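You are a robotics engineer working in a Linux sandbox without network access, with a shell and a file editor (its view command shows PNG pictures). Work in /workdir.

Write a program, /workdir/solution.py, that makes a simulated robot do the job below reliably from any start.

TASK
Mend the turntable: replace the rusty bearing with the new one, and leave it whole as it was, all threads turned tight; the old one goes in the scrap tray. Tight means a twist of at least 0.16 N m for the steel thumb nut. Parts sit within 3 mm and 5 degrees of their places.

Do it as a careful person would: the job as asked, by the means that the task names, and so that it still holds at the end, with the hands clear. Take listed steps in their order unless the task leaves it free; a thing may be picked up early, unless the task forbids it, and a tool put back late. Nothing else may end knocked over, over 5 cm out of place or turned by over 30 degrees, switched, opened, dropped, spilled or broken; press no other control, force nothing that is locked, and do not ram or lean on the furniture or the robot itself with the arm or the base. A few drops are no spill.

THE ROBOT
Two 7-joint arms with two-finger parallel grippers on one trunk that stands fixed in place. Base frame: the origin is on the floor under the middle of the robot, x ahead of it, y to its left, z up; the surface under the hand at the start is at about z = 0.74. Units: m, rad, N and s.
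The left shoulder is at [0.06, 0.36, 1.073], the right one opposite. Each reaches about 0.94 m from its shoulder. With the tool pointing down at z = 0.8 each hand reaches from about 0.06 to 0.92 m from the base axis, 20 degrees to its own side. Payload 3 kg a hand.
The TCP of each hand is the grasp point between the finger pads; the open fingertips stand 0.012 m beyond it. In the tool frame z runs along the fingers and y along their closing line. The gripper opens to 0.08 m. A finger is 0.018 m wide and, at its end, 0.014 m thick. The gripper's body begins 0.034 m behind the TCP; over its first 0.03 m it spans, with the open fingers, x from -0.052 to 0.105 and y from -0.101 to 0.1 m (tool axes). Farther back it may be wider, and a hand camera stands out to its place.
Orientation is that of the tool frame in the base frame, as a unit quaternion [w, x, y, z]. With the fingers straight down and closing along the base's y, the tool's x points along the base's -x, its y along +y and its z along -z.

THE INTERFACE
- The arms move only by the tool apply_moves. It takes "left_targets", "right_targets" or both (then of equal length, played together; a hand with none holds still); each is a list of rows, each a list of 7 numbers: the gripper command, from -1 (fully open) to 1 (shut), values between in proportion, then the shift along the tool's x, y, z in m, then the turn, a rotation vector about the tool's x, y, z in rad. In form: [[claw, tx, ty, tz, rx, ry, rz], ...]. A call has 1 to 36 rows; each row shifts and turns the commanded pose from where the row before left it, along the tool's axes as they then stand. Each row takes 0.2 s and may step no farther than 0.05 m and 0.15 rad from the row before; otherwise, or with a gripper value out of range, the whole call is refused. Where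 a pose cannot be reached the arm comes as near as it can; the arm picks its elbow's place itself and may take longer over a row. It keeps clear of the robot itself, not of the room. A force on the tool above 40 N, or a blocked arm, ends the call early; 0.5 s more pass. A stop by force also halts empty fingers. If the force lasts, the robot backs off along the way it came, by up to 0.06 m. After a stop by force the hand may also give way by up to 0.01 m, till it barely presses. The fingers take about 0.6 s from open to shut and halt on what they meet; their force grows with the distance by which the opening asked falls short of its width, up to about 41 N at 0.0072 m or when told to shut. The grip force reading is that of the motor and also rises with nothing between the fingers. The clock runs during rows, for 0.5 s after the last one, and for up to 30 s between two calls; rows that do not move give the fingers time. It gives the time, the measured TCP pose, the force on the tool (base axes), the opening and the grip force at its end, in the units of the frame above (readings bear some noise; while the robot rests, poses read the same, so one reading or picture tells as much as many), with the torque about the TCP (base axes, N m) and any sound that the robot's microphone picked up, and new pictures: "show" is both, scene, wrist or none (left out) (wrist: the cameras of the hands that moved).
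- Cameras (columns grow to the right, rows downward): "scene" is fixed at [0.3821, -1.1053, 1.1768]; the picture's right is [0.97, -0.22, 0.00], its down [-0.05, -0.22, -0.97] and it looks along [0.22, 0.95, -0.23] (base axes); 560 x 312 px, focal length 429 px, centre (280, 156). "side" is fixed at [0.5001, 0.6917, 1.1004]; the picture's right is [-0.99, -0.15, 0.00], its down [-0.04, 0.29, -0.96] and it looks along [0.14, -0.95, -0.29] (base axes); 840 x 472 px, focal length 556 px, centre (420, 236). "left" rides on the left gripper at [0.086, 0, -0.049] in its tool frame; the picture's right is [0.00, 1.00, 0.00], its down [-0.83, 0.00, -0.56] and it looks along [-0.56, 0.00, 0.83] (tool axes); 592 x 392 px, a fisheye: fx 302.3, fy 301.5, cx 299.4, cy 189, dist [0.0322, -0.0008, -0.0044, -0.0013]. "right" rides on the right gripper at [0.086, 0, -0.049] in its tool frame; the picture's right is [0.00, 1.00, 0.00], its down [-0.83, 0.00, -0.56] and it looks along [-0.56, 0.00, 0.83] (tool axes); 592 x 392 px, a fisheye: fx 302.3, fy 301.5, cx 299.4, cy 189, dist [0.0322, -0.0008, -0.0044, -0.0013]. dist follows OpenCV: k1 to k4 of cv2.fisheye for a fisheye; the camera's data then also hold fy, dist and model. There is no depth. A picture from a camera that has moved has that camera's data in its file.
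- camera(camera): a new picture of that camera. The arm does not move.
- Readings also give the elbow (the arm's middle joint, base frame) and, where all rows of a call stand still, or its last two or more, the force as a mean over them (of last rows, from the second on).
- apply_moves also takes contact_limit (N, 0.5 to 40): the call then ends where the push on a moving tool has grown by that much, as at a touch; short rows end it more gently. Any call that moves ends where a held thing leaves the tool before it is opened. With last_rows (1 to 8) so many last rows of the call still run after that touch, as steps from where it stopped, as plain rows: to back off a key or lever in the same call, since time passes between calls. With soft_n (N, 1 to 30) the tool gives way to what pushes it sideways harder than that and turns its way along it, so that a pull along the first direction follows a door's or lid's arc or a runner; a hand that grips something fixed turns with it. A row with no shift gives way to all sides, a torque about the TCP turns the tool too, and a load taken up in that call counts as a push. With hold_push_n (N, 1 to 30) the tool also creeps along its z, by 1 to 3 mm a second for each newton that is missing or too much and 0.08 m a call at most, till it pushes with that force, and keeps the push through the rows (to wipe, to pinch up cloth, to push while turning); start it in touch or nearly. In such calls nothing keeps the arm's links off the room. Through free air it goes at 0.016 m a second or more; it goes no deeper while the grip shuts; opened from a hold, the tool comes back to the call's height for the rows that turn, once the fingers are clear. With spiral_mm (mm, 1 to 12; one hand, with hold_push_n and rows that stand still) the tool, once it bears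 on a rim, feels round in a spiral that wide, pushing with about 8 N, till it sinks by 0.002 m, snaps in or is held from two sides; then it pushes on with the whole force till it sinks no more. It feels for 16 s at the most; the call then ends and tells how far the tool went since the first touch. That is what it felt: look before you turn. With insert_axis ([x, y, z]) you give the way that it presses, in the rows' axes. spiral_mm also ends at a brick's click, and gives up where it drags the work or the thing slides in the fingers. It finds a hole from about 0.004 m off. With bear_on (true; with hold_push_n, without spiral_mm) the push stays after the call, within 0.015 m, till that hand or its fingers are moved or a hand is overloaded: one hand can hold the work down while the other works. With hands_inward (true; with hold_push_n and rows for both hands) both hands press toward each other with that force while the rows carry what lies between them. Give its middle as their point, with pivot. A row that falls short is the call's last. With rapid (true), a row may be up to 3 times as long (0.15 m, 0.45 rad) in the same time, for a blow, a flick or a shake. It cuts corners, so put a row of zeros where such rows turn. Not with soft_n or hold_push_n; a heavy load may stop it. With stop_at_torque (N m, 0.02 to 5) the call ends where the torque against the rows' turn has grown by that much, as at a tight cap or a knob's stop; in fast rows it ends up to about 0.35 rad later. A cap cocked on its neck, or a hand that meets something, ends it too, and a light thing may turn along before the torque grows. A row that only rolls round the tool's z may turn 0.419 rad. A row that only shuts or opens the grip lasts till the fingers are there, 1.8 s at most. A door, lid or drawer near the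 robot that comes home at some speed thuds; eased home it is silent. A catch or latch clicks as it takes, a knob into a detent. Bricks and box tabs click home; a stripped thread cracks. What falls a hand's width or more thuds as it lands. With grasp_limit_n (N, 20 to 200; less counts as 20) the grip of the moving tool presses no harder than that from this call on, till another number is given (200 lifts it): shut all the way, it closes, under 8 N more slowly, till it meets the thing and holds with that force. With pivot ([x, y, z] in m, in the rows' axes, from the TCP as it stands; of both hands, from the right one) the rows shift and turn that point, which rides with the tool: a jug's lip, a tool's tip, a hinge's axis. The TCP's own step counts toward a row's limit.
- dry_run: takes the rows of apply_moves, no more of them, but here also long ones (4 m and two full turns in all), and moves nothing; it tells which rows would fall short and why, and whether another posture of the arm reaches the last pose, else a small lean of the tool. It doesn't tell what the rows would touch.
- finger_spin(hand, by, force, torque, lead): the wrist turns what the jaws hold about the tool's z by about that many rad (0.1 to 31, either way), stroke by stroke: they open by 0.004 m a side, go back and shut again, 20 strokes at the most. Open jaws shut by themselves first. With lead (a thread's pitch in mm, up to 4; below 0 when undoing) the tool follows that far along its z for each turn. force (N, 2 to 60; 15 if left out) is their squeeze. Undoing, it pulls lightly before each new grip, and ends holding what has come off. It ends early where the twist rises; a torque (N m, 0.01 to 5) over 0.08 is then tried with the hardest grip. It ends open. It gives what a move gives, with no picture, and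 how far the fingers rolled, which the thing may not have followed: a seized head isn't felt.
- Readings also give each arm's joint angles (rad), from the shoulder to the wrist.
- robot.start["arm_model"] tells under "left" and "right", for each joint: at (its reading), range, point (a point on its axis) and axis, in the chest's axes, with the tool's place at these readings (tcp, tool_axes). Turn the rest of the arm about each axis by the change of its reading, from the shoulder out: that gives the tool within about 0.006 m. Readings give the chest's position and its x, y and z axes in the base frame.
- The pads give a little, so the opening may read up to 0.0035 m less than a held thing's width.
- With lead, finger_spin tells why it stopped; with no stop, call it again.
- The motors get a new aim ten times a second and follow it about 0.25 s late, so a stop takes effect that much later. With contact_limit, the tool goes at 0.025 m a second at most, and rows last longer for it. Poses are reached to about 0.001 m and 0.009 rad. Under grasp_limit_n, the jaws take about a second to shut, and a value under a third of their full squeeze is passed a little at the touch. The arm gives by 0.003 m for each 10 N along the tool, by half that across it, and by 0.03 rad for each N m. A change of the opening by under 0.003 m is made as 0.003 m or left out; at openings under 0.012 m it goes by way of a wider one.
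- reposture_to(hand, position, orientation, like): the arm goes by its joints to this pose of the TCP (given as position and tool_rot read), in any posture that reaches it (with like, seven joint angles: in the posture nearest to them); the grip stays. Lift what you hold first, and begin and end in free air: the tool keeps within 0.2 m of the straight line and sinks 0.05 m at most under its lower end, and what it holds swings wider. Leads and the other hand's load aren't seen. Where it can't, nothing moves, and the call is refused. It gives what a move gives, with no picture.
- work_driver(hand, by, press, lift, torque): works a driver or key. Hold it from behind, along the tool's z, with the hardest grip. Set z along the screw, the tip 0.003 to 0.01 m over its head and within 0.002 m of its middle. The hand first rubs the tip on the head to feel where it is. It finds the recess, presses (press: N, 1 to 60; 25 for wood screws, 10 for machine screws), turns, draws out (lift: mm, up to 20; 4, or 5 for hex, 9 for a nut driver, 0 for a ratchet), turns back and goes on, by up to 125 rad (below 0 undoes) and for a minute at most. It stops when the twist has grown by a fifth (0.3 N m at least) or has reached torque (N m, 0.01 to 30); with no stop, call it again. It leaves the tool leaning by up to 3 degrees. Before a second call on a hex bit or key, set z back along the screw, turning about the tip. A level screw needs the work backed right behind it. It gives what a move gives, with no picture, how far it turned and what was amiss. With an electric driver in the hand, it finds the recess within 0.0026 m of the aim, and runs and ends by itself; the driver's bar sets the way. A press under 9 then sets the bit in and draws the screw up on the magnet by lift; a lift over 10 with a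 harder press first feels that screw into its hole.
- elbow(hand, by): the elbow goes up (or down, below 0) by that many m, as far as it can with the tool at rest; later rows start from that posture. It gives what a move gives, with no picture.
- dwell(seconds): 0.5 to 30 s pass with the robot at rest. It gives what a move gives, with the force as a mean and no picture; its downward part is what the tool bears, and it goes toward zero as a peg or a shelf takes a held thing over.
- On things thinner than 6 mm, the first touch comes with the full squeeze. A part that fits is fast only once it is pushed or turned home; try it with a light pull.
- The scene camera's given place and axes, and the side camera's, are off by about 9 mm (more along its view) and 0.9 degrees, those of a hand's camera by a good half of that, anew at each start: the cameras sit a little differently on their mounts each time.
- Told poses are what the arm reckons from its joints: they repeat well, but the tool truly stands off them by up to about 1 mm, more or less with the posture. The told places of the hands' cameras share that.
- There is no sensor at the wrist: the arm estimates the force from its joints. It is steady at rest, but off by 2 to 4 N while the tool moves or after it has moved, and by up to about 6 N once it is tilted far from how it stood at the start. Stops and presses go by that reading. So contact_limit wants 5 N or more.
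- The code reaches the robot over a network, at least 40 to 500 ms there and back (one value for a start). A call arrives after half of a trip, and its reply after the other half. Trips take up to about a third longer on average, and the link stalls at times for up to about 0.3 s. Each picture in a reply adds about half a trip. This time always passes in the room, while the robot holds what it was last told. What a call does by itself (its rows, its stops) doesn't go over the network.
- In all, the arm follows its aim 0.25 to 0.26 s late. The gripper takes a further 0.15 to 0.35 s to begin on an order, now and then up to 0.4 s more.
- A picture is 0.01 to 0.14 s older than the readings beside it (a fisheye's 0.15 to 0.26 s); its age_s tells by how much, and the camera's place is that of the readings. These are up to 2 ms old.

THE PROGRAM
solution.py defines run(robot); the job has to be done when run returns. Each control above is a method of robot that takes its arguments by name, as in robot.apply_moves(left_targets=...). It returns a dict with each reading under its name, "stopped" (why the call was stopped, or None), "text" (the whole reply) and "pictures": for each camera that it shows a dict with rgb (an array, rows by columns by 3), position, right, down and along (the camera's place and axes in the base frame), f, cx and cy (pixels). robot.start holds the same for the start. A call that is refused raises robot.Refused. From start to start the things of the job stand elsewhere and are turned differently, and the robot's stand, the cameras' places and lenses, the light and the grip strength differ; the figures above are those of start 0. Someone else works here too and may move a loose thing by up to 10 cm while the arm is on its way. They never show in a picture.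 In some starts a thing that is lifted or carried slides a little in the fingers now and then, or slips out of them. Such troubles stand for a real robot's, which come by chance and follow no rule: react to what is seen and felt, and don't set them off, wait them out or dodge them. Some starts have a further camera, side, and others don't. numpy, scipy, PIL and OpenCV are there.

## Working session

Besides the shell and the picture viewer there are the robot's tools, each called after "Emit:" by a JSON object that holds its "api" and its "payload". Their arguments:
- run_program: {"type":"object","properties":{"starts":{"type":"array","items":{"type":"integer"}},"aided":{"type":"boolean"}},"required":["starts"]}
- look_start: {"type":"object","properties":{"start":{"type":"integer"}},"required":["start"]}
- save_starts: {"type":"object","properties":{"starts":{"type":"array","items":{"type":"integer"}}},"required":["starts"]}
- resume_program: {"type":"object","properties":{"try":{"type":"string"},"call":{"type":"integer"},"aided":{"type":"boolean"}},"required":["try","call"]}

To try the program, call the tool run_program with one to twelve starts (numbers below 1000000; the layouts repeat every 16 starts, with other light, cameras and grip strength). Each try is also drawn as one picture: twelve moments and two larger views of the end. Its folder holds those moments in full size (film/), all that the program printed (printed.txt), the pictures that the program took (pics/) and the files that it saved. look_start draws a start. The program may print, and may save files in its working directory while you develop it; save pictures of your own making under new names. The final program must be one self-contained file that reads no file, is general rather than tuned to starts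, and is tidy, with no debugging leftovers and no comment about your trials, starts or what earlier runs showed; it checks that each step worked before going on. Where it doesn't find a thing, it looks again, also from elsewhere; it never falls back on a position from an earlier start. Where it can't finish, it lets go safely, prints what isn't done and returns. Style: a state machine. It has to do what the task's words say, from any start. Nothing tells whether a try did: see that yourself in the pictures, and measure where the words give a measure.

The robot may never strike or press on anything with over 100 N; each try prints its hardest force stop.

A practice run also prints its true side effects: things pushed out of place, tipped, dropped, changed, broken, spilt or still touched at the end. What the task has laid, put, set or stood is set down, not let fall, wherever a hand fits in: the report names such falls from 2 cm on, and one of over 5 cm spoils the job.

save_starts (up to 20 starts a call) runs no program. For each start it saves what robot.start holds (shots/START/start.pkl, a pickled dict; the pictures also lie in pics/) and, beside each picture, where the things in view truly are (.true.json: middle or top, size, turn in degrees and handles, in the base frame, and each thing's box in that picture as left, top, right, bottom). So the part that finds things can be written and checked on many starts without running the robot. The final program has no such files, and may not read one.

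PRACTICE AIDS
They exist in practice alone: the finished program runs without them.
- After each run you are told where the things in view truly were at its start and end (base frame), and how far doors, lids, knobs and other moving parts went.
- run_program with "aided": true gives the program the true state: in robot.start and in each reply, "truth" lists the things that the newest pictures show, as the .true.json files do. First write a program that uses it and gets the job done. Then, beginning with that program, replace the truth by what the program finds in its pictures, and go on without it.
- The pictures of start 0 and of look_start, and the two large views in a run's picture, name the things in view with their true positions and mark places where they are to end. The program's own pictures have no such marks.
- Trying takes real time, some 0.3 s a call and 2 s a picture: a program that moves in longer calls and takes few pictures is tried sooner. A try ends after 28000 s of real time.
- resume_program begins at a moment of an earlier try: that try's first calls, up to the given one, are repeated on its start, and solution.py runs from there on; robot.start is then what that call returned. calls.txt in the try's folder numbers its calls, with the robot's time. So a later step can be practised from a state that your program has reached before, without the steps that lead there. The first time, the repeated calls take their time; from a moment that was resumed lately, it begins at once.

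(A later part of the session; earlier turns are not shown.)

```bash
cd /workdir; cat src/p5_job.py | head -c 29000
```

```text
# ---------------------------------------------------------------------------------------------- the job

WHOLE = [NEW] + UPPER_PARTS
NUT_FREE_RISE = THREAD_PITCH * THREAD_TURNS
# Strokes that turn the nut: the tool's lean, and its first and last heading. Leaning outward gives reach, but shorter strokes.
STROKES = ((0.0, -0.25, 5.0), (-0.2, 1.9, 4.4), (-0.45, 2.2, 4.1))
NUT_JAWS = NUT.diameter + 0.013
TIGHT = 0.16
ROOM = 0.012                        # clearance round the hand that is as good as any more
MOST_LEAN = 0.95                    # beyond this the gripper's body would meet the table
MOST_VISITS = 8                     # to any state while the stack stays the same
# Postures in which a fallen part can be taken: the tool's lean, and its first and last heading.
RESCUE_POSTURES = ((LEAN, 0.5, 1.85), (LEAN, 4.45, 5.75), (0.0, -0.2, 5.0), (-0.15, -0.2, 5.0), (-0.4, -0.2, 5.0))

# A way to take a fallen part. Set down with the tool at release_lean, it is left tilted by residue.
Grasp = namedtuple("Grasp", "hand point yaw lean width play release_lean grip_height residue")


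def jaws_for(part):
    return min(0.08, part.diameter + 0.018)


def rest_height(part):
    """Height of a part's foot when it is merely slid on to the spindle."""
    return part.seat + (NUT_FREE_RISE if part is NUT else 0.0)


def fallen_grasps(hand, part, pose):
    """All ways in which a hand reaches a part, however it lies: across its diameter or, on its side, also by its ends."""
    centre, axis = pose
    along = hand.side * (np.arctan2(axis[1], axis[0]) - hand.yaw_at(centre, 0.0)) % np.pi
    ways = [(angle, part.diameter) for angle in (np.arange(0, 5.8, 0.25) if abs(axis[2]) > 0.98 else along + np.pi * np.arange(-1, 2))]
    ways += [(angle, part.height) for angle in along + np.pi * np.arange(-1.5, 2) if abs(axis[2]) < 0.2]
    for (angle, width), (lean, lowest, highest) in product(ways, RESCUE_POSTURES):
        for yaw in hand.work_yaws(centre, 0.012, [angle] if lowest <= angle <= highest else [], lean):
            tilt = np.arctan2(axis @ heading(yaw), axis[2]) if width == part.diameter else 0.0
            tilt += 2 * np.pi * (tilt < -2.9)
            release_lean = np.clip(lean + tilt * (abs(tilt) > 0.2), 0.0, MOST_LEAN)
            turn = Rotation.from_matrix(tool_axes(yaw, release_lean) @ tool_axes(yaw, lean).T)
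            usual = GRIP_HEIGHT - stand(part, axis)
            for back, up, play in product((0.0, 0.005, -0.005), (max(usual, 0.0), max(usual + 0.004 * abs(lean), 0.008)), (0.012, 0.006)):
                offset = UP * up - back * heading(yaw)
                height = max(turn.apply(offset)[2] + stand(part, turn.apply(axis)), GRIP_HEIGHT - 0.003)
                yield Grasp(hand, centre + offset, yaw, lean, width, play, release_lean, height, np.arccos(np.clip(turn.apply(axis)[2], -1, 1)))


class Job:
    """The state machine. Each state is a method that returns the next one."""

    def __init__(self, robot):
        self.robot = robot
        self.troubles = (Setback, robot.Refused)
        self.hands = [Hand(robot, "left"), Hand(robot, "right")]
        self.hand = self.fitter = self.hands[0]     # the hand at work, and the one that works on the spindle
        self.base = self.floor = None
        self.overviews, self.trays, self.taken_spots = [], {}, []
        self.stack = [RUSTY] + UPPER_PARTS          # what is on the spindle, from the bottom up
        self.loose = {}                             # poses of the parts that lie about
        self.lost = {}                              # last known places of the parts that have to be looked for
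        self.awkward = None                         # a loose part that can't be taken in the usual way
        self.held, self.grip_height = None, GRIP_HEIGHT
        self.release_lean = None                    # set where the held part has to be put down and taken anew
        self.nut_engaged, self.nut_tight, self.cap_home = True, False, False

    def run(self):
        state, visits = self.survey, Counter()
        while state:
            step = (state.__name__, self.in_scrap(RUSTY), *self.stack)
            visits[step] += 1
            try:
                state = state() if visits[step] <= MOST_VISITS else self.give_up
            except self.troubles as trouble:
                print(f"Setback in '{state.__name__}': {trouble}")
                state = self.regroup

    def next_state(self):
        """Choose the next step from what is held, what is on the spindle and what lies about."""
        sound = self.stack == WHOLE[:len(self.stack)] and (self.cap_home or CAP not in self.stack)
        if self.held:
            if self.release_lean is not None:
                return self.park
            if self.held is RUSTY:
                return self.scrap if self.hand.work_yaws(at_height(self.trays["red"], TRAY_FLOOR + GRIP_HEIGHT)) else self.park
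            return self.fit if sound and self.held is WHOLE[len(self.stack)] and self.hand is self.fitter else self.park
        if self.awkward:
            return self.rescue
        if self.lost:
            return self.check_stack if gap(next(iter(self.lost.values())), self.base) < 0.05 else self.search
        if not sound:
            return self.unscrew if self.stack[-1] is NUT and self.nut_engaged else self.take_off
        if self.stack and self.stack[-1] is NUT and not self.nut_tight:
            return self.tighten
        return self.inspect if self.stack == WHOLE and self.in_scrap(RUSTY) else self.fetch

    # ---- what is known of the table

    def nearest(self, point):
        return min(self.hands, key=lambda hand: gap(hand.shoulder, point))

    def taker(self, part):
        """The hand that is to bring a part to its place."""
        return self.nearest(self.trays["red"]) if part is RUSTY else self.fitter

    def lose(self, part, point):
        self.loose.pop(part, None)
        self.lost[part] = point

    def blocks(self, without=None):
        """All known things as obstacles."""
        blocks = [Block(self.base, BASE_SIZE, 0, BASE_TOP + 0.002, False), Block(self.base, np.zeros(2), 0.009, SPINDLE_TOP + 0.008, False)]
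        blocks += [Block(self.base, np.zeros(2), part.diameter / 2, part.seat + part.height, False) for part in self.stack]
        blocks += [Block(tray, np.full(2, TRAY_WIDTH), 0, TRAY_RIM, True) for tray in self.trays.values()]
        return blocks + [Block(pose.centre, np.zeros(2), part.diameter / 2, pose.centre[2] + part.height / 2, False)
                         for part, pose in self.loose.items() if part is not without]

    def room_at(self, hand, point, yaw, lean, opening, part):
        """The clearance round a hand in a pose, from all but this part."""
        return min(ROOM, self.floor.clearance(hand.body(point, tool_axes(yaw, lean), opening), self.blocks(part), point))

    def room_round(self, part, point):
        """The clearance round a point, from all but this part."""
        return self.floor.clearance(point[None], self.blocks(part), point)

    def approach(self, hand, point, opening, part, angles=ALL_ANGLES, lean=LEAN):
        """The heading with which a hand has room at a point, and how much; (None, -1) out of reach."""
        best = (None, -1)
        for yaw in hand.work_yaws(point, 0.015, angles, lean):
            room = self.room_at(hand, point, yaw, lean, opening, part)
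            if room == ROOM:
                return yaw, room
            if room > best[1] + 0.0015:
                best = (yaw, room)
        return best

    def best_grasp(self, part, pose):
        """The way to take a fallen part that has room first of all, then rights it best and grips it nearest to its middle."""
        rated = []
        for grasp in (grasp for hand in self.hands for grasp in fallen_grasps(hand, part, pose)):
            room = self.room_at(grasp.hand, grasp.point, grasp.yaw, grasp.lean, grasp.width + grasp.play, part)
            cost = 0.003 * max(grasp.residue, 0.4) + 0.05 * (gap(grasp.point, pose.centre) + grasp.point[2])
            cost += 0.0005 * (grasp.hand is not self.hand) - 0.2 * grasp.play
            if room > -0.004:
                rated.append((min(room, 0.002) + 0.1 * room - cost, grasp))
        if not rated:
            raise Setback(f"no hand can get at the {part.name}")
        grasp = max(rated, key=lambda pair: pair[0])[1]
        print("     grasp", grasp.hand.name, ((grasp.point - pose.centre) * 1e3).round(), np.round([grasp.hand.side * (grasp.yaw - grasp.hand.yaw_at(grasp.point, 0)), *grasp[3:]], 3), round(1e3 * self.room_at(grasp.hand, grasp.point, grasp.yaw, grasp.lean, grasp.width + grasp.play, part), 1))
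        return grasp

    def free_spot(self, part, lean):
        """The bare place on the mat, near the turntable, where this hand and the next have room for a part."""
        places = level_grid(self.base, 0.30, 0.01, TABLE + GRIP_HEIGHT).reshape(-1, 3)
        room = np.min([block_distance(block, places) for block in self.blocks()] + [self.floor.at(self.floor.on_mat, places)], axis=0)
        places = [place for place in places[room > part.diameter / 2 + 0.028] if all(gap(place, spot) > 0.07 for spot in self.taken_spots)]
        for place in sorted(places, key=lambda place: gap(place, self.base) + 0.5 * abs(gap(place, self.hand.shoulder) - EASY_REACH)):
            if all(hand.work_yaws(place, 0.03) and self.approach(hand, place, jaws_for(part), part, WORK_ANGLES, each)[1] == ROOM
                   for hand, each in ((self.hand, lean), (self.taker(part), LEAN))):
                return place
        raise Setback(f"there is no room for the {part.name}")

    def within_tray(self, colour, point):
        """How far within a tray's rim a point lies."""
        return -block_distance(Block(self.trays[colour], np.full(2, TRAY_WIDTH), 0, TRAY_RIM, True), point)

    def in_scrap(self, part):
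        return part in self.loose and self.within_tray("red", self.loose[part].centre) > part.diameter / 2 - 0.002

    def ground_at(self, point):
        return TRAY_FLOOR if any(self.within_tray(colour, point) > 0.005 for colour in self.trays) else TABLE

    # ---- looking

    def use(self, hand):
        """Put this hand to work, with the other one out of its way and its camera calibrated."""
        for other in self.hands:
            if other is not hand:
                other.withdraw()
        self.hand = hand
        if self.base is not None and not hand.calibrated:
            self.calibrate()

    def sight_base(self, view, centre, half, least_support):
        """The base's pose in a view that shows it whole, or None."""
        pose, score = spot_base(view, centre, half)
        pose, support = fit_base(view, pose)
        if score < 0.9 or support < least_support:
            return None
        if self.base is not None:
            pose[2] = self.base[2] + (pose[2] - self.base[2] + np.pi / 2) % np.pi - np.pi / 2
        return pose

    def find_base(self):
        """Look for the turntable from high up, from one place after another; returns the view that shows it."""
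        for place in ([] if self.base is None else [self.base]) + LOOKOUT_PLACES:
            view = self.hand.look_down_on(place, LOOKOUT, 0.2 if self.held else 0.035)
            pose = self.sight_base(view, place, 0.26, 2.5)
            if pose is not None:
                self.base = pose
                return view
        raise Setback("the turntable is not to be seen")

    def calibrate(self):
        """Find how the camera truly sits on the hand, from views of the base in several postures."""
        hand = self.hand
        hand.set_opening(0.08)
        views = [self.find_base(), hand.look_down_on(self.base, HOVER + 0.04)]
        for angle, z in ((1.0, 0.06), (2.7, 0.10), (4.4, 0.06)):
            hand.travel(at_height(self.base, HOVER + z), hand.yaw_at(self.base, angle), 0.0, rest=2)
            views.append(hand.look())
        found = [(view, self.sight_base(view, self.base, 0.03, 0)) for view in views]
        found = [(view, pose) for view, pose in found if pose is not None]
        if len(found) < 4:
            raise Setback("the base is not clear in enough views")
        mount, base, support = fit_mount(*zip(*found))
        if support < 2.5:
            raise Setback("the views of the base disagree")
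        hand.mount, hand.calibrated, self.base = mount, True, base
        self.overviews += [view for view, _ in found]
        hand.move(hand.point, hand.yaw_at(self.base, 1.05))

    def track_base(self, view, hiding=()):
        """Update the base's pose from a close view; returns whether it is still about where it was."""
        pose, support = fit_base(view, self.base, hiding)
        if support >= 2:
            self.base = pose
        return support >= 2

    def hover(self, z=HOVER):
        """Bring the leaning tool over the spindle, wherever that now is; returns the view from there."""
        hand = self.hand
        for _ in range(4):
            aim = at_height(self.base, z)
            yaws = hand.work_yaws(at_height(self.base, RUSTY.seat + GRIP_HEIGHT))
            if not yaws:
                raise Setback("the turntable is out of reach")
            hand.travel(aim - heading(yaws[0]) * (0.06 if self.held in (DISC, PLATTER) else 0.0), yaws[0], rest=2)
            view = hand.look()
            hiding = [cylinder(hand.point - UP * 0.01, self.held.diameter + 0.004, 0.02)] if self.held else []
            if not self.track_base(view, hiding):
                self.find_base()
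            elif gap(self.base, aim) < 0.003:
                return view
        raise Setback("the turntable does not stay in view")

    def tops_stack(self, part):
        """Look from above whether a part's face shows all round the spindle."""
        view, top = self.hover(HOVER + 0.004), rest_height(part) + part.height
        visible = view.visible.copy()
        if top < SPINDLE_TOP:
            view.cover(visible, cylinder(at_height(self.base, (top + SPINDLE_TOP) / 2), 0.008, SPINDLE_TOP - top))
        share = face_colours(view, part, at_height(self.base, top), visible)
        print("     sits", part.name, round(share, 2)) if share < 0.95 else 0
        return share > 0.6

    def is_other(self, part, point):
        """Whether something else is known to be at a place."""
        return any(gap(point, place) < 0.012 for place in [self.base] + [pose.centre for other, pose in self.loose.items() if other is not part])

    def may_lie_at(self, part, point):
        return self.floor.at(self.floor.on_table, point) > 0.003 and not self.is_other(part, point)

    def sight_part(self, view, part, near, half):
        """Note where a part lies flat in a view; returns whether it is there."""
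        for pose, score in find_part(view, part, near, half, self.ground_at(near)):
            print('     seen', part.name, round(score, 2)) if score < 0.7 and half < 0.02 else 0
            if score > 0.5 and not self.is_other(part, pose.centre):
                self.loose[part] = Pose(at_height(pose.centre, self.ground_at(pose.centre) + part.height / 2), UP)
                return True
        return False

    def leads(self, view, part, centre, half):
        """Places where a view shows a trace of a part, the best first; those in line with a screw or the spindle come last."""
        marks = view.project(np.vstack([placed(SCREWS, self.base), at_height(self.base, SPINDLE_TOP)]))
        places = [place for place in traces(view, part, centre, half) if self.may_lie_at(part, place)]
        return sorted(places, key=lambda place: np.linalg.norm(marks - view.project(place), axis=1).min() < 15)

    def sight_fallen(self, part, point):
        """Look at a place from three sides, and note how the part lies there; returns whether it does."""
        views = [self.hand.look_down_on(point, HOVER, back, aside) for back, aside in ((0.11, 0.09), (0.11, -0.09), (0.0, 0.0))][::-1]
        by_spindle = self.stack and gap(point, self.base) < 0.06
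        highest = self.stack[-1].seat + self.stack[-1].height if by_spindle else BASE_TOP
        fits = [find_fallen(views, part, place, highest) for place in self.leads(views[0], part, point, 0.05)[:3] or [point]]
        pose, score = max(fits, key=lambda fit: fit[1])
        room = self.room_round(part, pose.centre)
        print("     fallen", part.name, pose.centre.round(3), round(np.degrees(np.arccos(pose.axis[2]))), round(score, 2))
        if score < (0.36 if room > 0.03 else 0.43) or room < 0.001 or not self.may_lie_at(part, pose.centre):
            return False
        foot = pose.centre[2] - stand(part, pose.axis)
        ground = min((self.ground_at(pose.centre), BASE_TOP + 0.001), key=lambda z: abs(z - foot))
        self.loose[part] = Pose(pose.centre + UP * (ground - foot if foot < ground + 0.005 and foot > ground - 0.005 else 0.0), pose.axis)
        return True

    def sight_trays(self, view):
        """Note the trays that a view shows; returns their colours."""
        seen = {colour: find_tray(view, colour, self.trays.get(colour, self.base), 0.12 if colour in self.trays else 0.34) for colour in ("red", "green")}
        self.trays.update({colour: pose for colour, pose in seen.items() if pose is not None})
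        return [colour for colour, pose in seen.items() if pose is not None]

    def sight_held(self, view):
        """Where the middle of the held part is."""
        part = self.held
        expected = self.hand.reading("position") + UP * (part.height / 2 - self.grip_height)
        places = [expected, *spot_part(view, part, expected, 0.008, expected[2] - part.height / 2)]
        fits = [fit_part([view], part, Pose(place, UP), 0.001) for place in places]
        pose, share = max(fits, key=lambda fit: fit[1] - 30 * abs(fit[0].centre[2] - expected[2]))
        print("     held", part.name, ((pose.centre - expected) @ tool_axes(self.hand.yaw, 0) * 1e3).round(1), round(share, 2))
        if share < 0.3:
            raise Setback(f"the {part.name} is not clear in the fingers")
        return pose.centre

    # ---- handling

    def close_on(self, part, z, width):
        """Come down round a part and grip it; a little higher, where the fingers catch what it lies on."""
        hand = self.hand
        if not hand.ease_to(z) and hand.point[2] > z + 0.003:
            self.awkward = part if part in self.loose else None
            raise Setback(f"the fingers met something on the way down to the {part.name}")
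        for _ in range(2):
            if hand.shut_on(width):
                self.held, self.release_lean = part, None
                self.grip_height = GRIP_HEIGHT + hand.reading("position")[2] - z
                self.loose.pop(part, None)
                return
            print("     missed", part.name, hand.reading("opening"))
            hand.grip(hand.open_width)
            hand.lift_to(hand.point[2] + 0.0015)
        raise Setback(f"the fingers did not close on the {part.name}")

    def check_hold(self):
        if not self.hand.holds():
            raise Setback(f"the {self.held.name} is no longer in the fingers")

    def let_go(self, opening):
        """Open the fingers; until the part has been seen again it counts as lost."""
        self.lose(self.held, self.hand.point)
        self.held = None
        self.hand.grip(opening)

    def set_down(self, spot, yaw, lean, opening):
        """Carry the held part to a spot, lower it till it touches, let go, and see that it lies there."""
        hand, part = self.hand, self.held
        z = self.ground_at(spot) + self.grip_height
        hand.travel(at_height(spot, max(hand.point[2], HOVER)), yaw, lean, rest=0)
        hand.move(at_height(spot, z + 0.02))
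        for _ in range(3):
            if hand.point[2] > z + 0.002:
                hand.lift_to(z - 0.004, step=0.003, contact_limit=6)
        print("     down", part.name, round((hand.point[2] - z) * 1e3, 1)) if abs(hand.point[2] - z) > 0.002 else 0
        if hand.point[2] > z + 0.015:
            self.taken_spots.append(spot)
            raise Setback(f"something lies where the {part.name} is to go")
        self.let_go(opening)
        hand.lift_to(z + 0.05, rest=2)
        if self.release_lean is None and self.sight_part(hand.look(), part, spot, 0.015):
            del self.lost[part]

    def back_off(self):
        """Open fingers that no longer hold their part, and rise gently."""
        hand = self.hand
        if self.held and not hand.holds():
            self.let_go(hand.open_width)
        elif not self.held:
            hand.grip(hand.open_width)
        elif self.release_lean is None:
            self.release_lean = LEAN
        if hand.point[2] < HOVER - 0.001 and not hand.ease_to(HOVER, 15):
            raise Setback(f"the {hand.name} hand is caught on something")

    def stroke(self):
        """The lean, and the lowest and highest yaw, of the longest stroke that the arm can make round the spindle."""
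        hand = self.hand
        for lean, *angles in STROKES:
            yaws = sorted(hand.yaw_at(self.base, angle) for angle in angles)
            if min(hand.slack(at_height(self.base, z), tool_axes(yaw, lean)) for yaw in yaws for z in (NUT.seat, HOVER)) > 0.006:
                return lean, *yaws
        raise Setback("the nut is out of reach")

    def come_round_nut(self, z):
        """Bring the fingers round the nut from above; two opposite views give the axis free of the camera's errors."""
        self.use(self.fitter)
        hand = self.hand
        self.hover(HOVER + 0.004)
        lean, low, high = self.stroke()
        hand.set_opening(NUT_JAWS)
        over = hand.drawn_in(at_height(self.base, hand.point[2]), tool_axes(0.0, 0.0), 0.008)
        seen = []
        for angle in (1.05, 1.05 + np.pi):
            hand.move(over, hand.yaw_at(self.base, angle), 0.0, rest=2)
            if not self.track_base(hand.look()):
                raise Setback("the base is not where it was")
            seen.append(self.base)
        hand.move(over, hand.yaw_at(self.base, np.pi), lean)
        hand.move(at_height(np.mean(seen, axis=0), over[2]))
        if not hand.ease_to(z):
            raise Setback("the fingers met something on the way down to the nut")
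        return low, high

    def grip_nut(self, yaw, force):
        """Turn the open fingers back to a yaw and take the nut anew."""
        self.hand.move(self.hand.point, yaw)
        if not self.hand.shut_on(NUT.diameter, force):
            raise Setback("the fingers did not close on the nut")

    def turn_nut(self, turns, z, start, end):
        """Turn the nut anticlockwise (clockwise below 0) in strokes between two yaws, following its thread from the height z."""
        hand = self.hand
        count = int(np.ceil(turns * 2 * np.pi / (end - start)))
        for stroke in range(count):
            self.grip_nut(start, FULL_GRIP if stroke == 0 and turns > 0 else 25)
            rise = min(THREAD_PITCH * turns * (stroke + 1) / count, NUT_FREE_RISE)
            hand.move(at_height(hand.point, z + rise), start + 2 * np.pi * turns / count)
            hand.grip(NUT_JAWS)

    def twist_tight(self, start):
        """One slow clockwise stroke with the hardest grip; returns whether the nut has taken well over the twist that makes it tight."""
        hand = self.hand
        self.grip_nut(start, FULL_GRIP)
        zero, twists = max(hand.reading("ft_torque")[2], 0.0), []
        if hand.turn_to_stop(-1.1, 1.5 * TIGHT):
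            while len(twists) < 12 and sum(twist > 1.9 * TIGHT for twist in twists[:-2]) < 2:
                hand.move(hand.point, hand.yaw - 0.06, rest=1)
                twists.append(hand.reading("ft_torque")[2] - zero)
        print("     twist", zero, np.round(twists, 2))
        hand.grip(NUT_JAWS)
        return sum(twist > 1.9 * TIGHT for twist in twists) >= 2

    def nut_is_down(self):
        """Whether the nearly shut fingers pass down along the spindle to just over where the nut's face should be."""
        hand = self.hand
        z = NUT.seat + NUT.height + 0.013 + 0.006 * abs(hand.lean)
        hand.lift_to(z + 0.01)
        hand.grip(0.018)
        return hand.ease_to(z)

    def leave_nut(self):
        hand = self.hand
        hand.move(hand.point, hand.yaw_at(self.base, np.pi))
        hand.lift_to(HOVER + 0.004)
        hand.move(hand.drawn_in(hand.point, tool_axes(0.0, 0.0), 0.008), lean=0.0)
        hand.move(hand.point, hand.yaw_at(self.base, 1.05))

    def lower_to_seat(self):
        """Slide the held part down the spindle, feeling round for the bore where it stops short."""
        hand, part = self.hand, self.held
        home, wiggles = rest_height(part) + self.grip_height, 0
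        while wiggles < 3:
            before = hand.reading("position")[2]
            hand.feel_to(home - 0.004, 7)
            print("     on", round((hand.reading("position")[2] - home) * 1e3, 1)) if hand.reading("position")[2] > home + 0.002 else 0
            if hand.reading("position")[2] > home + 0.002 and (part is CAP or hand.reading("position")[2] > before - 0.001):
                hand.push_down(15 if part is CAP else 8, spiral_mm=4)
                wiggles += 1
                print("     wiggled", round((hand.point[2] - home) * 1e3, 1))
            if part is NUT and hand.reading("position")[2] < home - 0.0025:
                raise Setback("the nut does not come to rest on its thread")
            if hand.reading("position")[2] < home + 0.002 or "snap" in hand.heard:
                return
        raise Setback(f"the {part.name} does not go down to its seat")

    # ---- states

    def survey(self):
        """Find the turntable, the trays and the bare parts of the table."""
        self.use(self.hand)
        self.find_base()
        self.fitter = self.nearest(self.base)
        self.use(self.fitter)
        for looked, shift in enumerate(((-0.06, 0.13), (-0.06, -0.13), (0.08, 0.2), (0.08, -0.2), (-0.15, 0.0))):
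            if looked < 2 or len(self.trays) < 2:
                self.overviews.append(self.hand.look_down_on(self.base[:2] + shift, LOOKOUT))
                self.sight_trays(self.overviews[-1])
        if len(self.trays) < 2:
            raise Setback("a tray is not to be seen")
        self.floor = Floor(self.overviews, self.base, self.blocks())
        self.loose[NEW] = Pose(at_height(self.trays["green"], TRAY_FLOOR + NEW.height / 2), UP)
        return self.next_state()

    def unscrew(self):
        """Run the nut up to the end of its thread, where it rests loose."""
        z = NUT.seat + NUT.height
        self.turn_nut(THREAD_TURNS + 0.7, z, *self.come_round_nut(z))
        self.nut_engaged = False
        self.leave_nut()
        return self.next_state()

    def take_off(self):
        """Lift the top part off the spindle."""
        self.use(self.fitter)
        hand, part = self.hand, self.stack[-1]
        hand.set_opening(jaws_for(part))
        if not self.tops_stack(part):
            self.lose(self.stack.pop(), self.base)
            raise Setback(f"the {part.name} is not on top of the stack")
        hand.move(at_height(self.base, HOVER))
        self.close_on(part, rest_height(part) + GRIP_HEIGHT, part.diameter)
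        self.stack.pop()
        self.cap_home = False
        if not hand.ease_to(HOVER, 15):
            self.let_go(jaws_for(part))
            self.nut_engaged |= part is NUT
            raise Setback(f"the {part.name} does not come off")
        self.check_hold()
        return self.next_state()

    def park(self):
        """Set the held part down on a bare place of the mat, within reach of the hand that takes it next."""
        part, lean = self.held, LEAN if self.release_lean is None else self.release_lean
        spot = self.free_spot(part, lean)
        self.set_down(spot, self.approach(self.hand, spot, jaws_for(part), part, WORK_ANGLES, lean)[0], lean, jaws_for(part))
        return self.next_state()

    def scrap(self):
        """Set the rusty bearing down in the middle of the scrap tray."""
        hand, opening = self.hand, RUSTY.diameter + 0.008
        aim = at_height(self.trays["red"], TRAY_FLOOR + GRIP_HEIGHT)
        yaw, _ = self.approach(hand, aim, opening, RUSTY)
        hand.travel(at_height(aim, HOVER) - 0.05 * heading(yaw), yaw, rest=2)
        if "red" not in self.sight_trays(hand.look()) and "red" not in self.sight_trays(hand.look_down_on(aim, LOOKOUT, 0.1)):
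            raise Setback("the scrap tray is not to be seen")
        if gap(self.trays["red"], aim) < 0.008:
            self.set_down(self.trays["red"], yaw, LEAN, opening)
        return self.next_state()

    def fetch(self):
        """Pick up the loose part that is due next, looking at it from high and from low on the way."""
        part = WHOLE[len(self.stack)] if self.in_scrap(RUSTY) else RUSTY
        point = self.loose[part].centre + UP * (GRIP_HEIGHT - part.height / 2)
        opening = jaws_for(part) if self.ground_at(point) == TABLE else part.diameter + 0.012
 
```

```bash
cd /workdir; cat src/p5_job.py | tail -c +28600
```

```text
   return self.next_state()

    def fetch(self):
        """Pick up the loose part that is due next, looking at it from high and from low on the way."""
        part = WHOLE[len(self.stack)] if self.in_scrap(RUSTY) else RUSTY
        point = self.loose[part].centre + UP * (GRIP_HEIGHT - part.height / 2)
        opening = jaws_for(part) if self.ground_at(point) == TABLE else part.diameter + 0.012
        ways = [(hand, *self.approach(hand, point, opening, part)) for hand in [self.taker(part)] + self.hands]
        hand, yaw, room = max(ways, key=lambda way: min(way[2], 0.002))
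        print("     room", part.name, hand.name, round(room * 1e3, 1)) if room < ROOM or hand is not self.taker(part) else 0
        if yaw is None:
            self.awkward = part
            return self.rescue
        self.use(hand)
        hand.set_opening(opening)
        hand.travel(at_height(point, HOVER), yaw, rest=2)
        view = hand.look()
        if part is NEW:
            self.sight_trays(view)
        if not self.sight_part(view, part, point, 0.015) and not self.sight_part(view, part, point, 0.13):
            self.lose(part, point)
        elif gap(self.loose[part].centre, point) < 0.005:
            if room < -0.002:
                self.awkward = part
                return self.rescue
            hand.move(at_height(self.loose[part].centre, point[2] + 0.035), rest=2)
            if self.sight_part(hand.look(), part, point, 0.008):
                hand.move(at_height(self.loose[part].centre, point[2] + 0.02))
                self.close_on(part, point[2], part.diameter)
                hand.lift_to(HOVER)
                self.check_hold()
        return self.next_state()

    def fit(self):
        """Thread the held part on to the spindle, down to its seat; press the cap on till it snaps."""
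        hand, part = self.hand, self.held
        view = self.hover()
        self.check_hold()
        hand.move(hand.point + at_height(self.base, 0) - at_height(self.sight_held(view), 0) - UP * 0.003)
        hand.heard = ""
        self.lower_to_seat()
        for force in (14, 20, 26):
            if part is CAP and "snap" not in hand.heard:
                hand.push_down(force)
        print("     cap", hand.heard) if part is CAP else 0
        self.cap_home = part is CAP
        self.let_go(jaws_for(part))
        return self.next_state()

    def tighten(self):
        """Run the nut down and tighten it; back it off again unless it ends both tight and down."""
        z = NUT.seat + NUT.height + (0.0 if self.nut_engaged else NUT_FREE_RISE)
        low, high = self.come_round_nut(z)
        if not self.nut_engaged:
            self.nut_engaged = True
            self.turn_nut(0.25 - THREAD_TURNS, z, high, low)
        self.nut_tight = any(self.twist_tight(high) for _ in range(14)) and self.nut_is_down()
        self.leave_nut()
        print("     nut not down tight") if not self.nut_tight else 0
        return self.next_state() if self.nut_tight else self.unscrew

    def check_stack(self):
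        """See whether the part that left the fingers over the turntable is on the spindle."""
        part = next(iter(self.lost))
        self.use(self.fitter)
        if not self.tops_stack(part):
            return self.search
        self.stack.append(part)
        del self.lost[part]
        return self.next_state()

    def search(self):
        """Find a part that has fallen or been moved: look from high up, then closely wherever a trace of it shows."""
        part, near = next(iter(self.lost.items()))
        print(f"Looking for the {part.name}.")
        self.hand.set_opening(0.08)
        checked = []
        lookouts = [(near, HOVER + 0.08, 0.2)] + [(self.base[:2] + 0.15 * heading(angle)[:2], LOOKOUT, 0.25) for angle in (2.4, 3.9, 5.5, 0.8)]
        for centre, z, half in lookouts + [(near, LOOKOUT, 0.3)]:
            view = self.hand.look_down_on(centre, z, 0.08)
            flat = [pose.centre for pose, score in find_part(view, part, centre, half, TABLE) if score > 0.4 and self.may_lie_at(part, pose.centre)]
            for place in (flat + self.leads(view, part, centre, half))[:4]:
                able = [hand for hand in [self.hand] + self.hands if hand.work_yaws(place)]
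                if able and all(gap(place, old) > 0.02 for old in checked):
                    checked.append(place)
                    self.use(able[0])
                    if self.sight_fallen(part, place):
                        del self.lost[part]
                        centre, axis = self.loose[part]
                        if axis[2] < 0.97 or centre[2] > TRAY_FLOOR + part.height / 2 + 0.004:
                            self.awkward = part
                        return self.next_state()
        print(f"The {part.name} is nowhere to be seen.")
        return self.give_up

    def rescue(self):
        """Pick up a part that lies tilted, on top of something or hemmed in, so that it can be set down flat."""
        part, self.awkward = self.awkward, None
        pose = self.loose[part]
        self.lose(part, pose.centre)
        grasp = self.best_grasp(part, pose)
        self.use(grasp.hand)
        self.hand.set_opening(grasp.width + grasp.play)
        self.hand.travel(at_height(grasp.point, HOVER + 0.02), grasp.yaw, grasp.lean)
        self.hand.move(at_height(grasp.point, HOVER))
        self.close_on(part, grasp.point[2], grasp.width)
        del self.lost[part]
        self.release_lean, self.grip_height = grasp.release_lean, grasp.grip_height
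        self.hand.lift_to(HOVER + 0.02, step=0.015)
        self.check_hold()
        return self.next_state()

    def inspect(self):
        """See that the rusty bearing lies in the scrap tray, and take the hands away."""
        view = self.hand.look_down_on(self.trays["red"], HOVER + 0.05)
        self.sight_trays(view)
        if not self.sight_part(view, RUSTY, self.trays["red"], 0.04) or not self.in_scrap(RUSTY):
            self.lose(RUSTY, self.trays["red"])
            raise Setback("the rusty bearing is not in the scrap tray")
        self.hand.withdraw()
        print("The turntable is mended.")

    def regroup(self):
        """After a setback: back off and take a fresh look."""
        self.back_off()
        if self.hand.strained:
            self.hand.untangle()
        if self.floor is None:
            return self.survey
        if not self.held and not self.lost:
            self.sight_trays(self.find_base())
            if not self.fitter.work_yaws(at_height(self.base, RUSTY.seat + GRIP_HEIGHT)):
                self.fitter = self.nearest(self.base)
        return self.next_state()

    def give_up(self):
        """Set down what is held, take the hand away and tell what is left to do."""
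        with suppress(*self.troubles):
            self.back_off()
            if self.held:
                self.park()
        with suppress(*self.troubles):
            if self.held:
                self.hand.ease_to(TABLE + self.grip_height)
                self.let_go(jaws_for(self.held))
            self.hand.withdraw()
        left = [f"fit the {part.name}" for part in WHOLE if part not in self.stack or RUSTY in self.stack]
        left += ["tighten the nut"] * (not self.nut_tight) + ["press the cap on"] * (not self.cap_home)
        left += ["put the rusty bearing in the scrap tray"] * (not self.in_scrap(RUSTY))
        print("Not done: " + (", ".join(left) or "the last check") + ".")


def run(robot):
    Job(robot).run()
```

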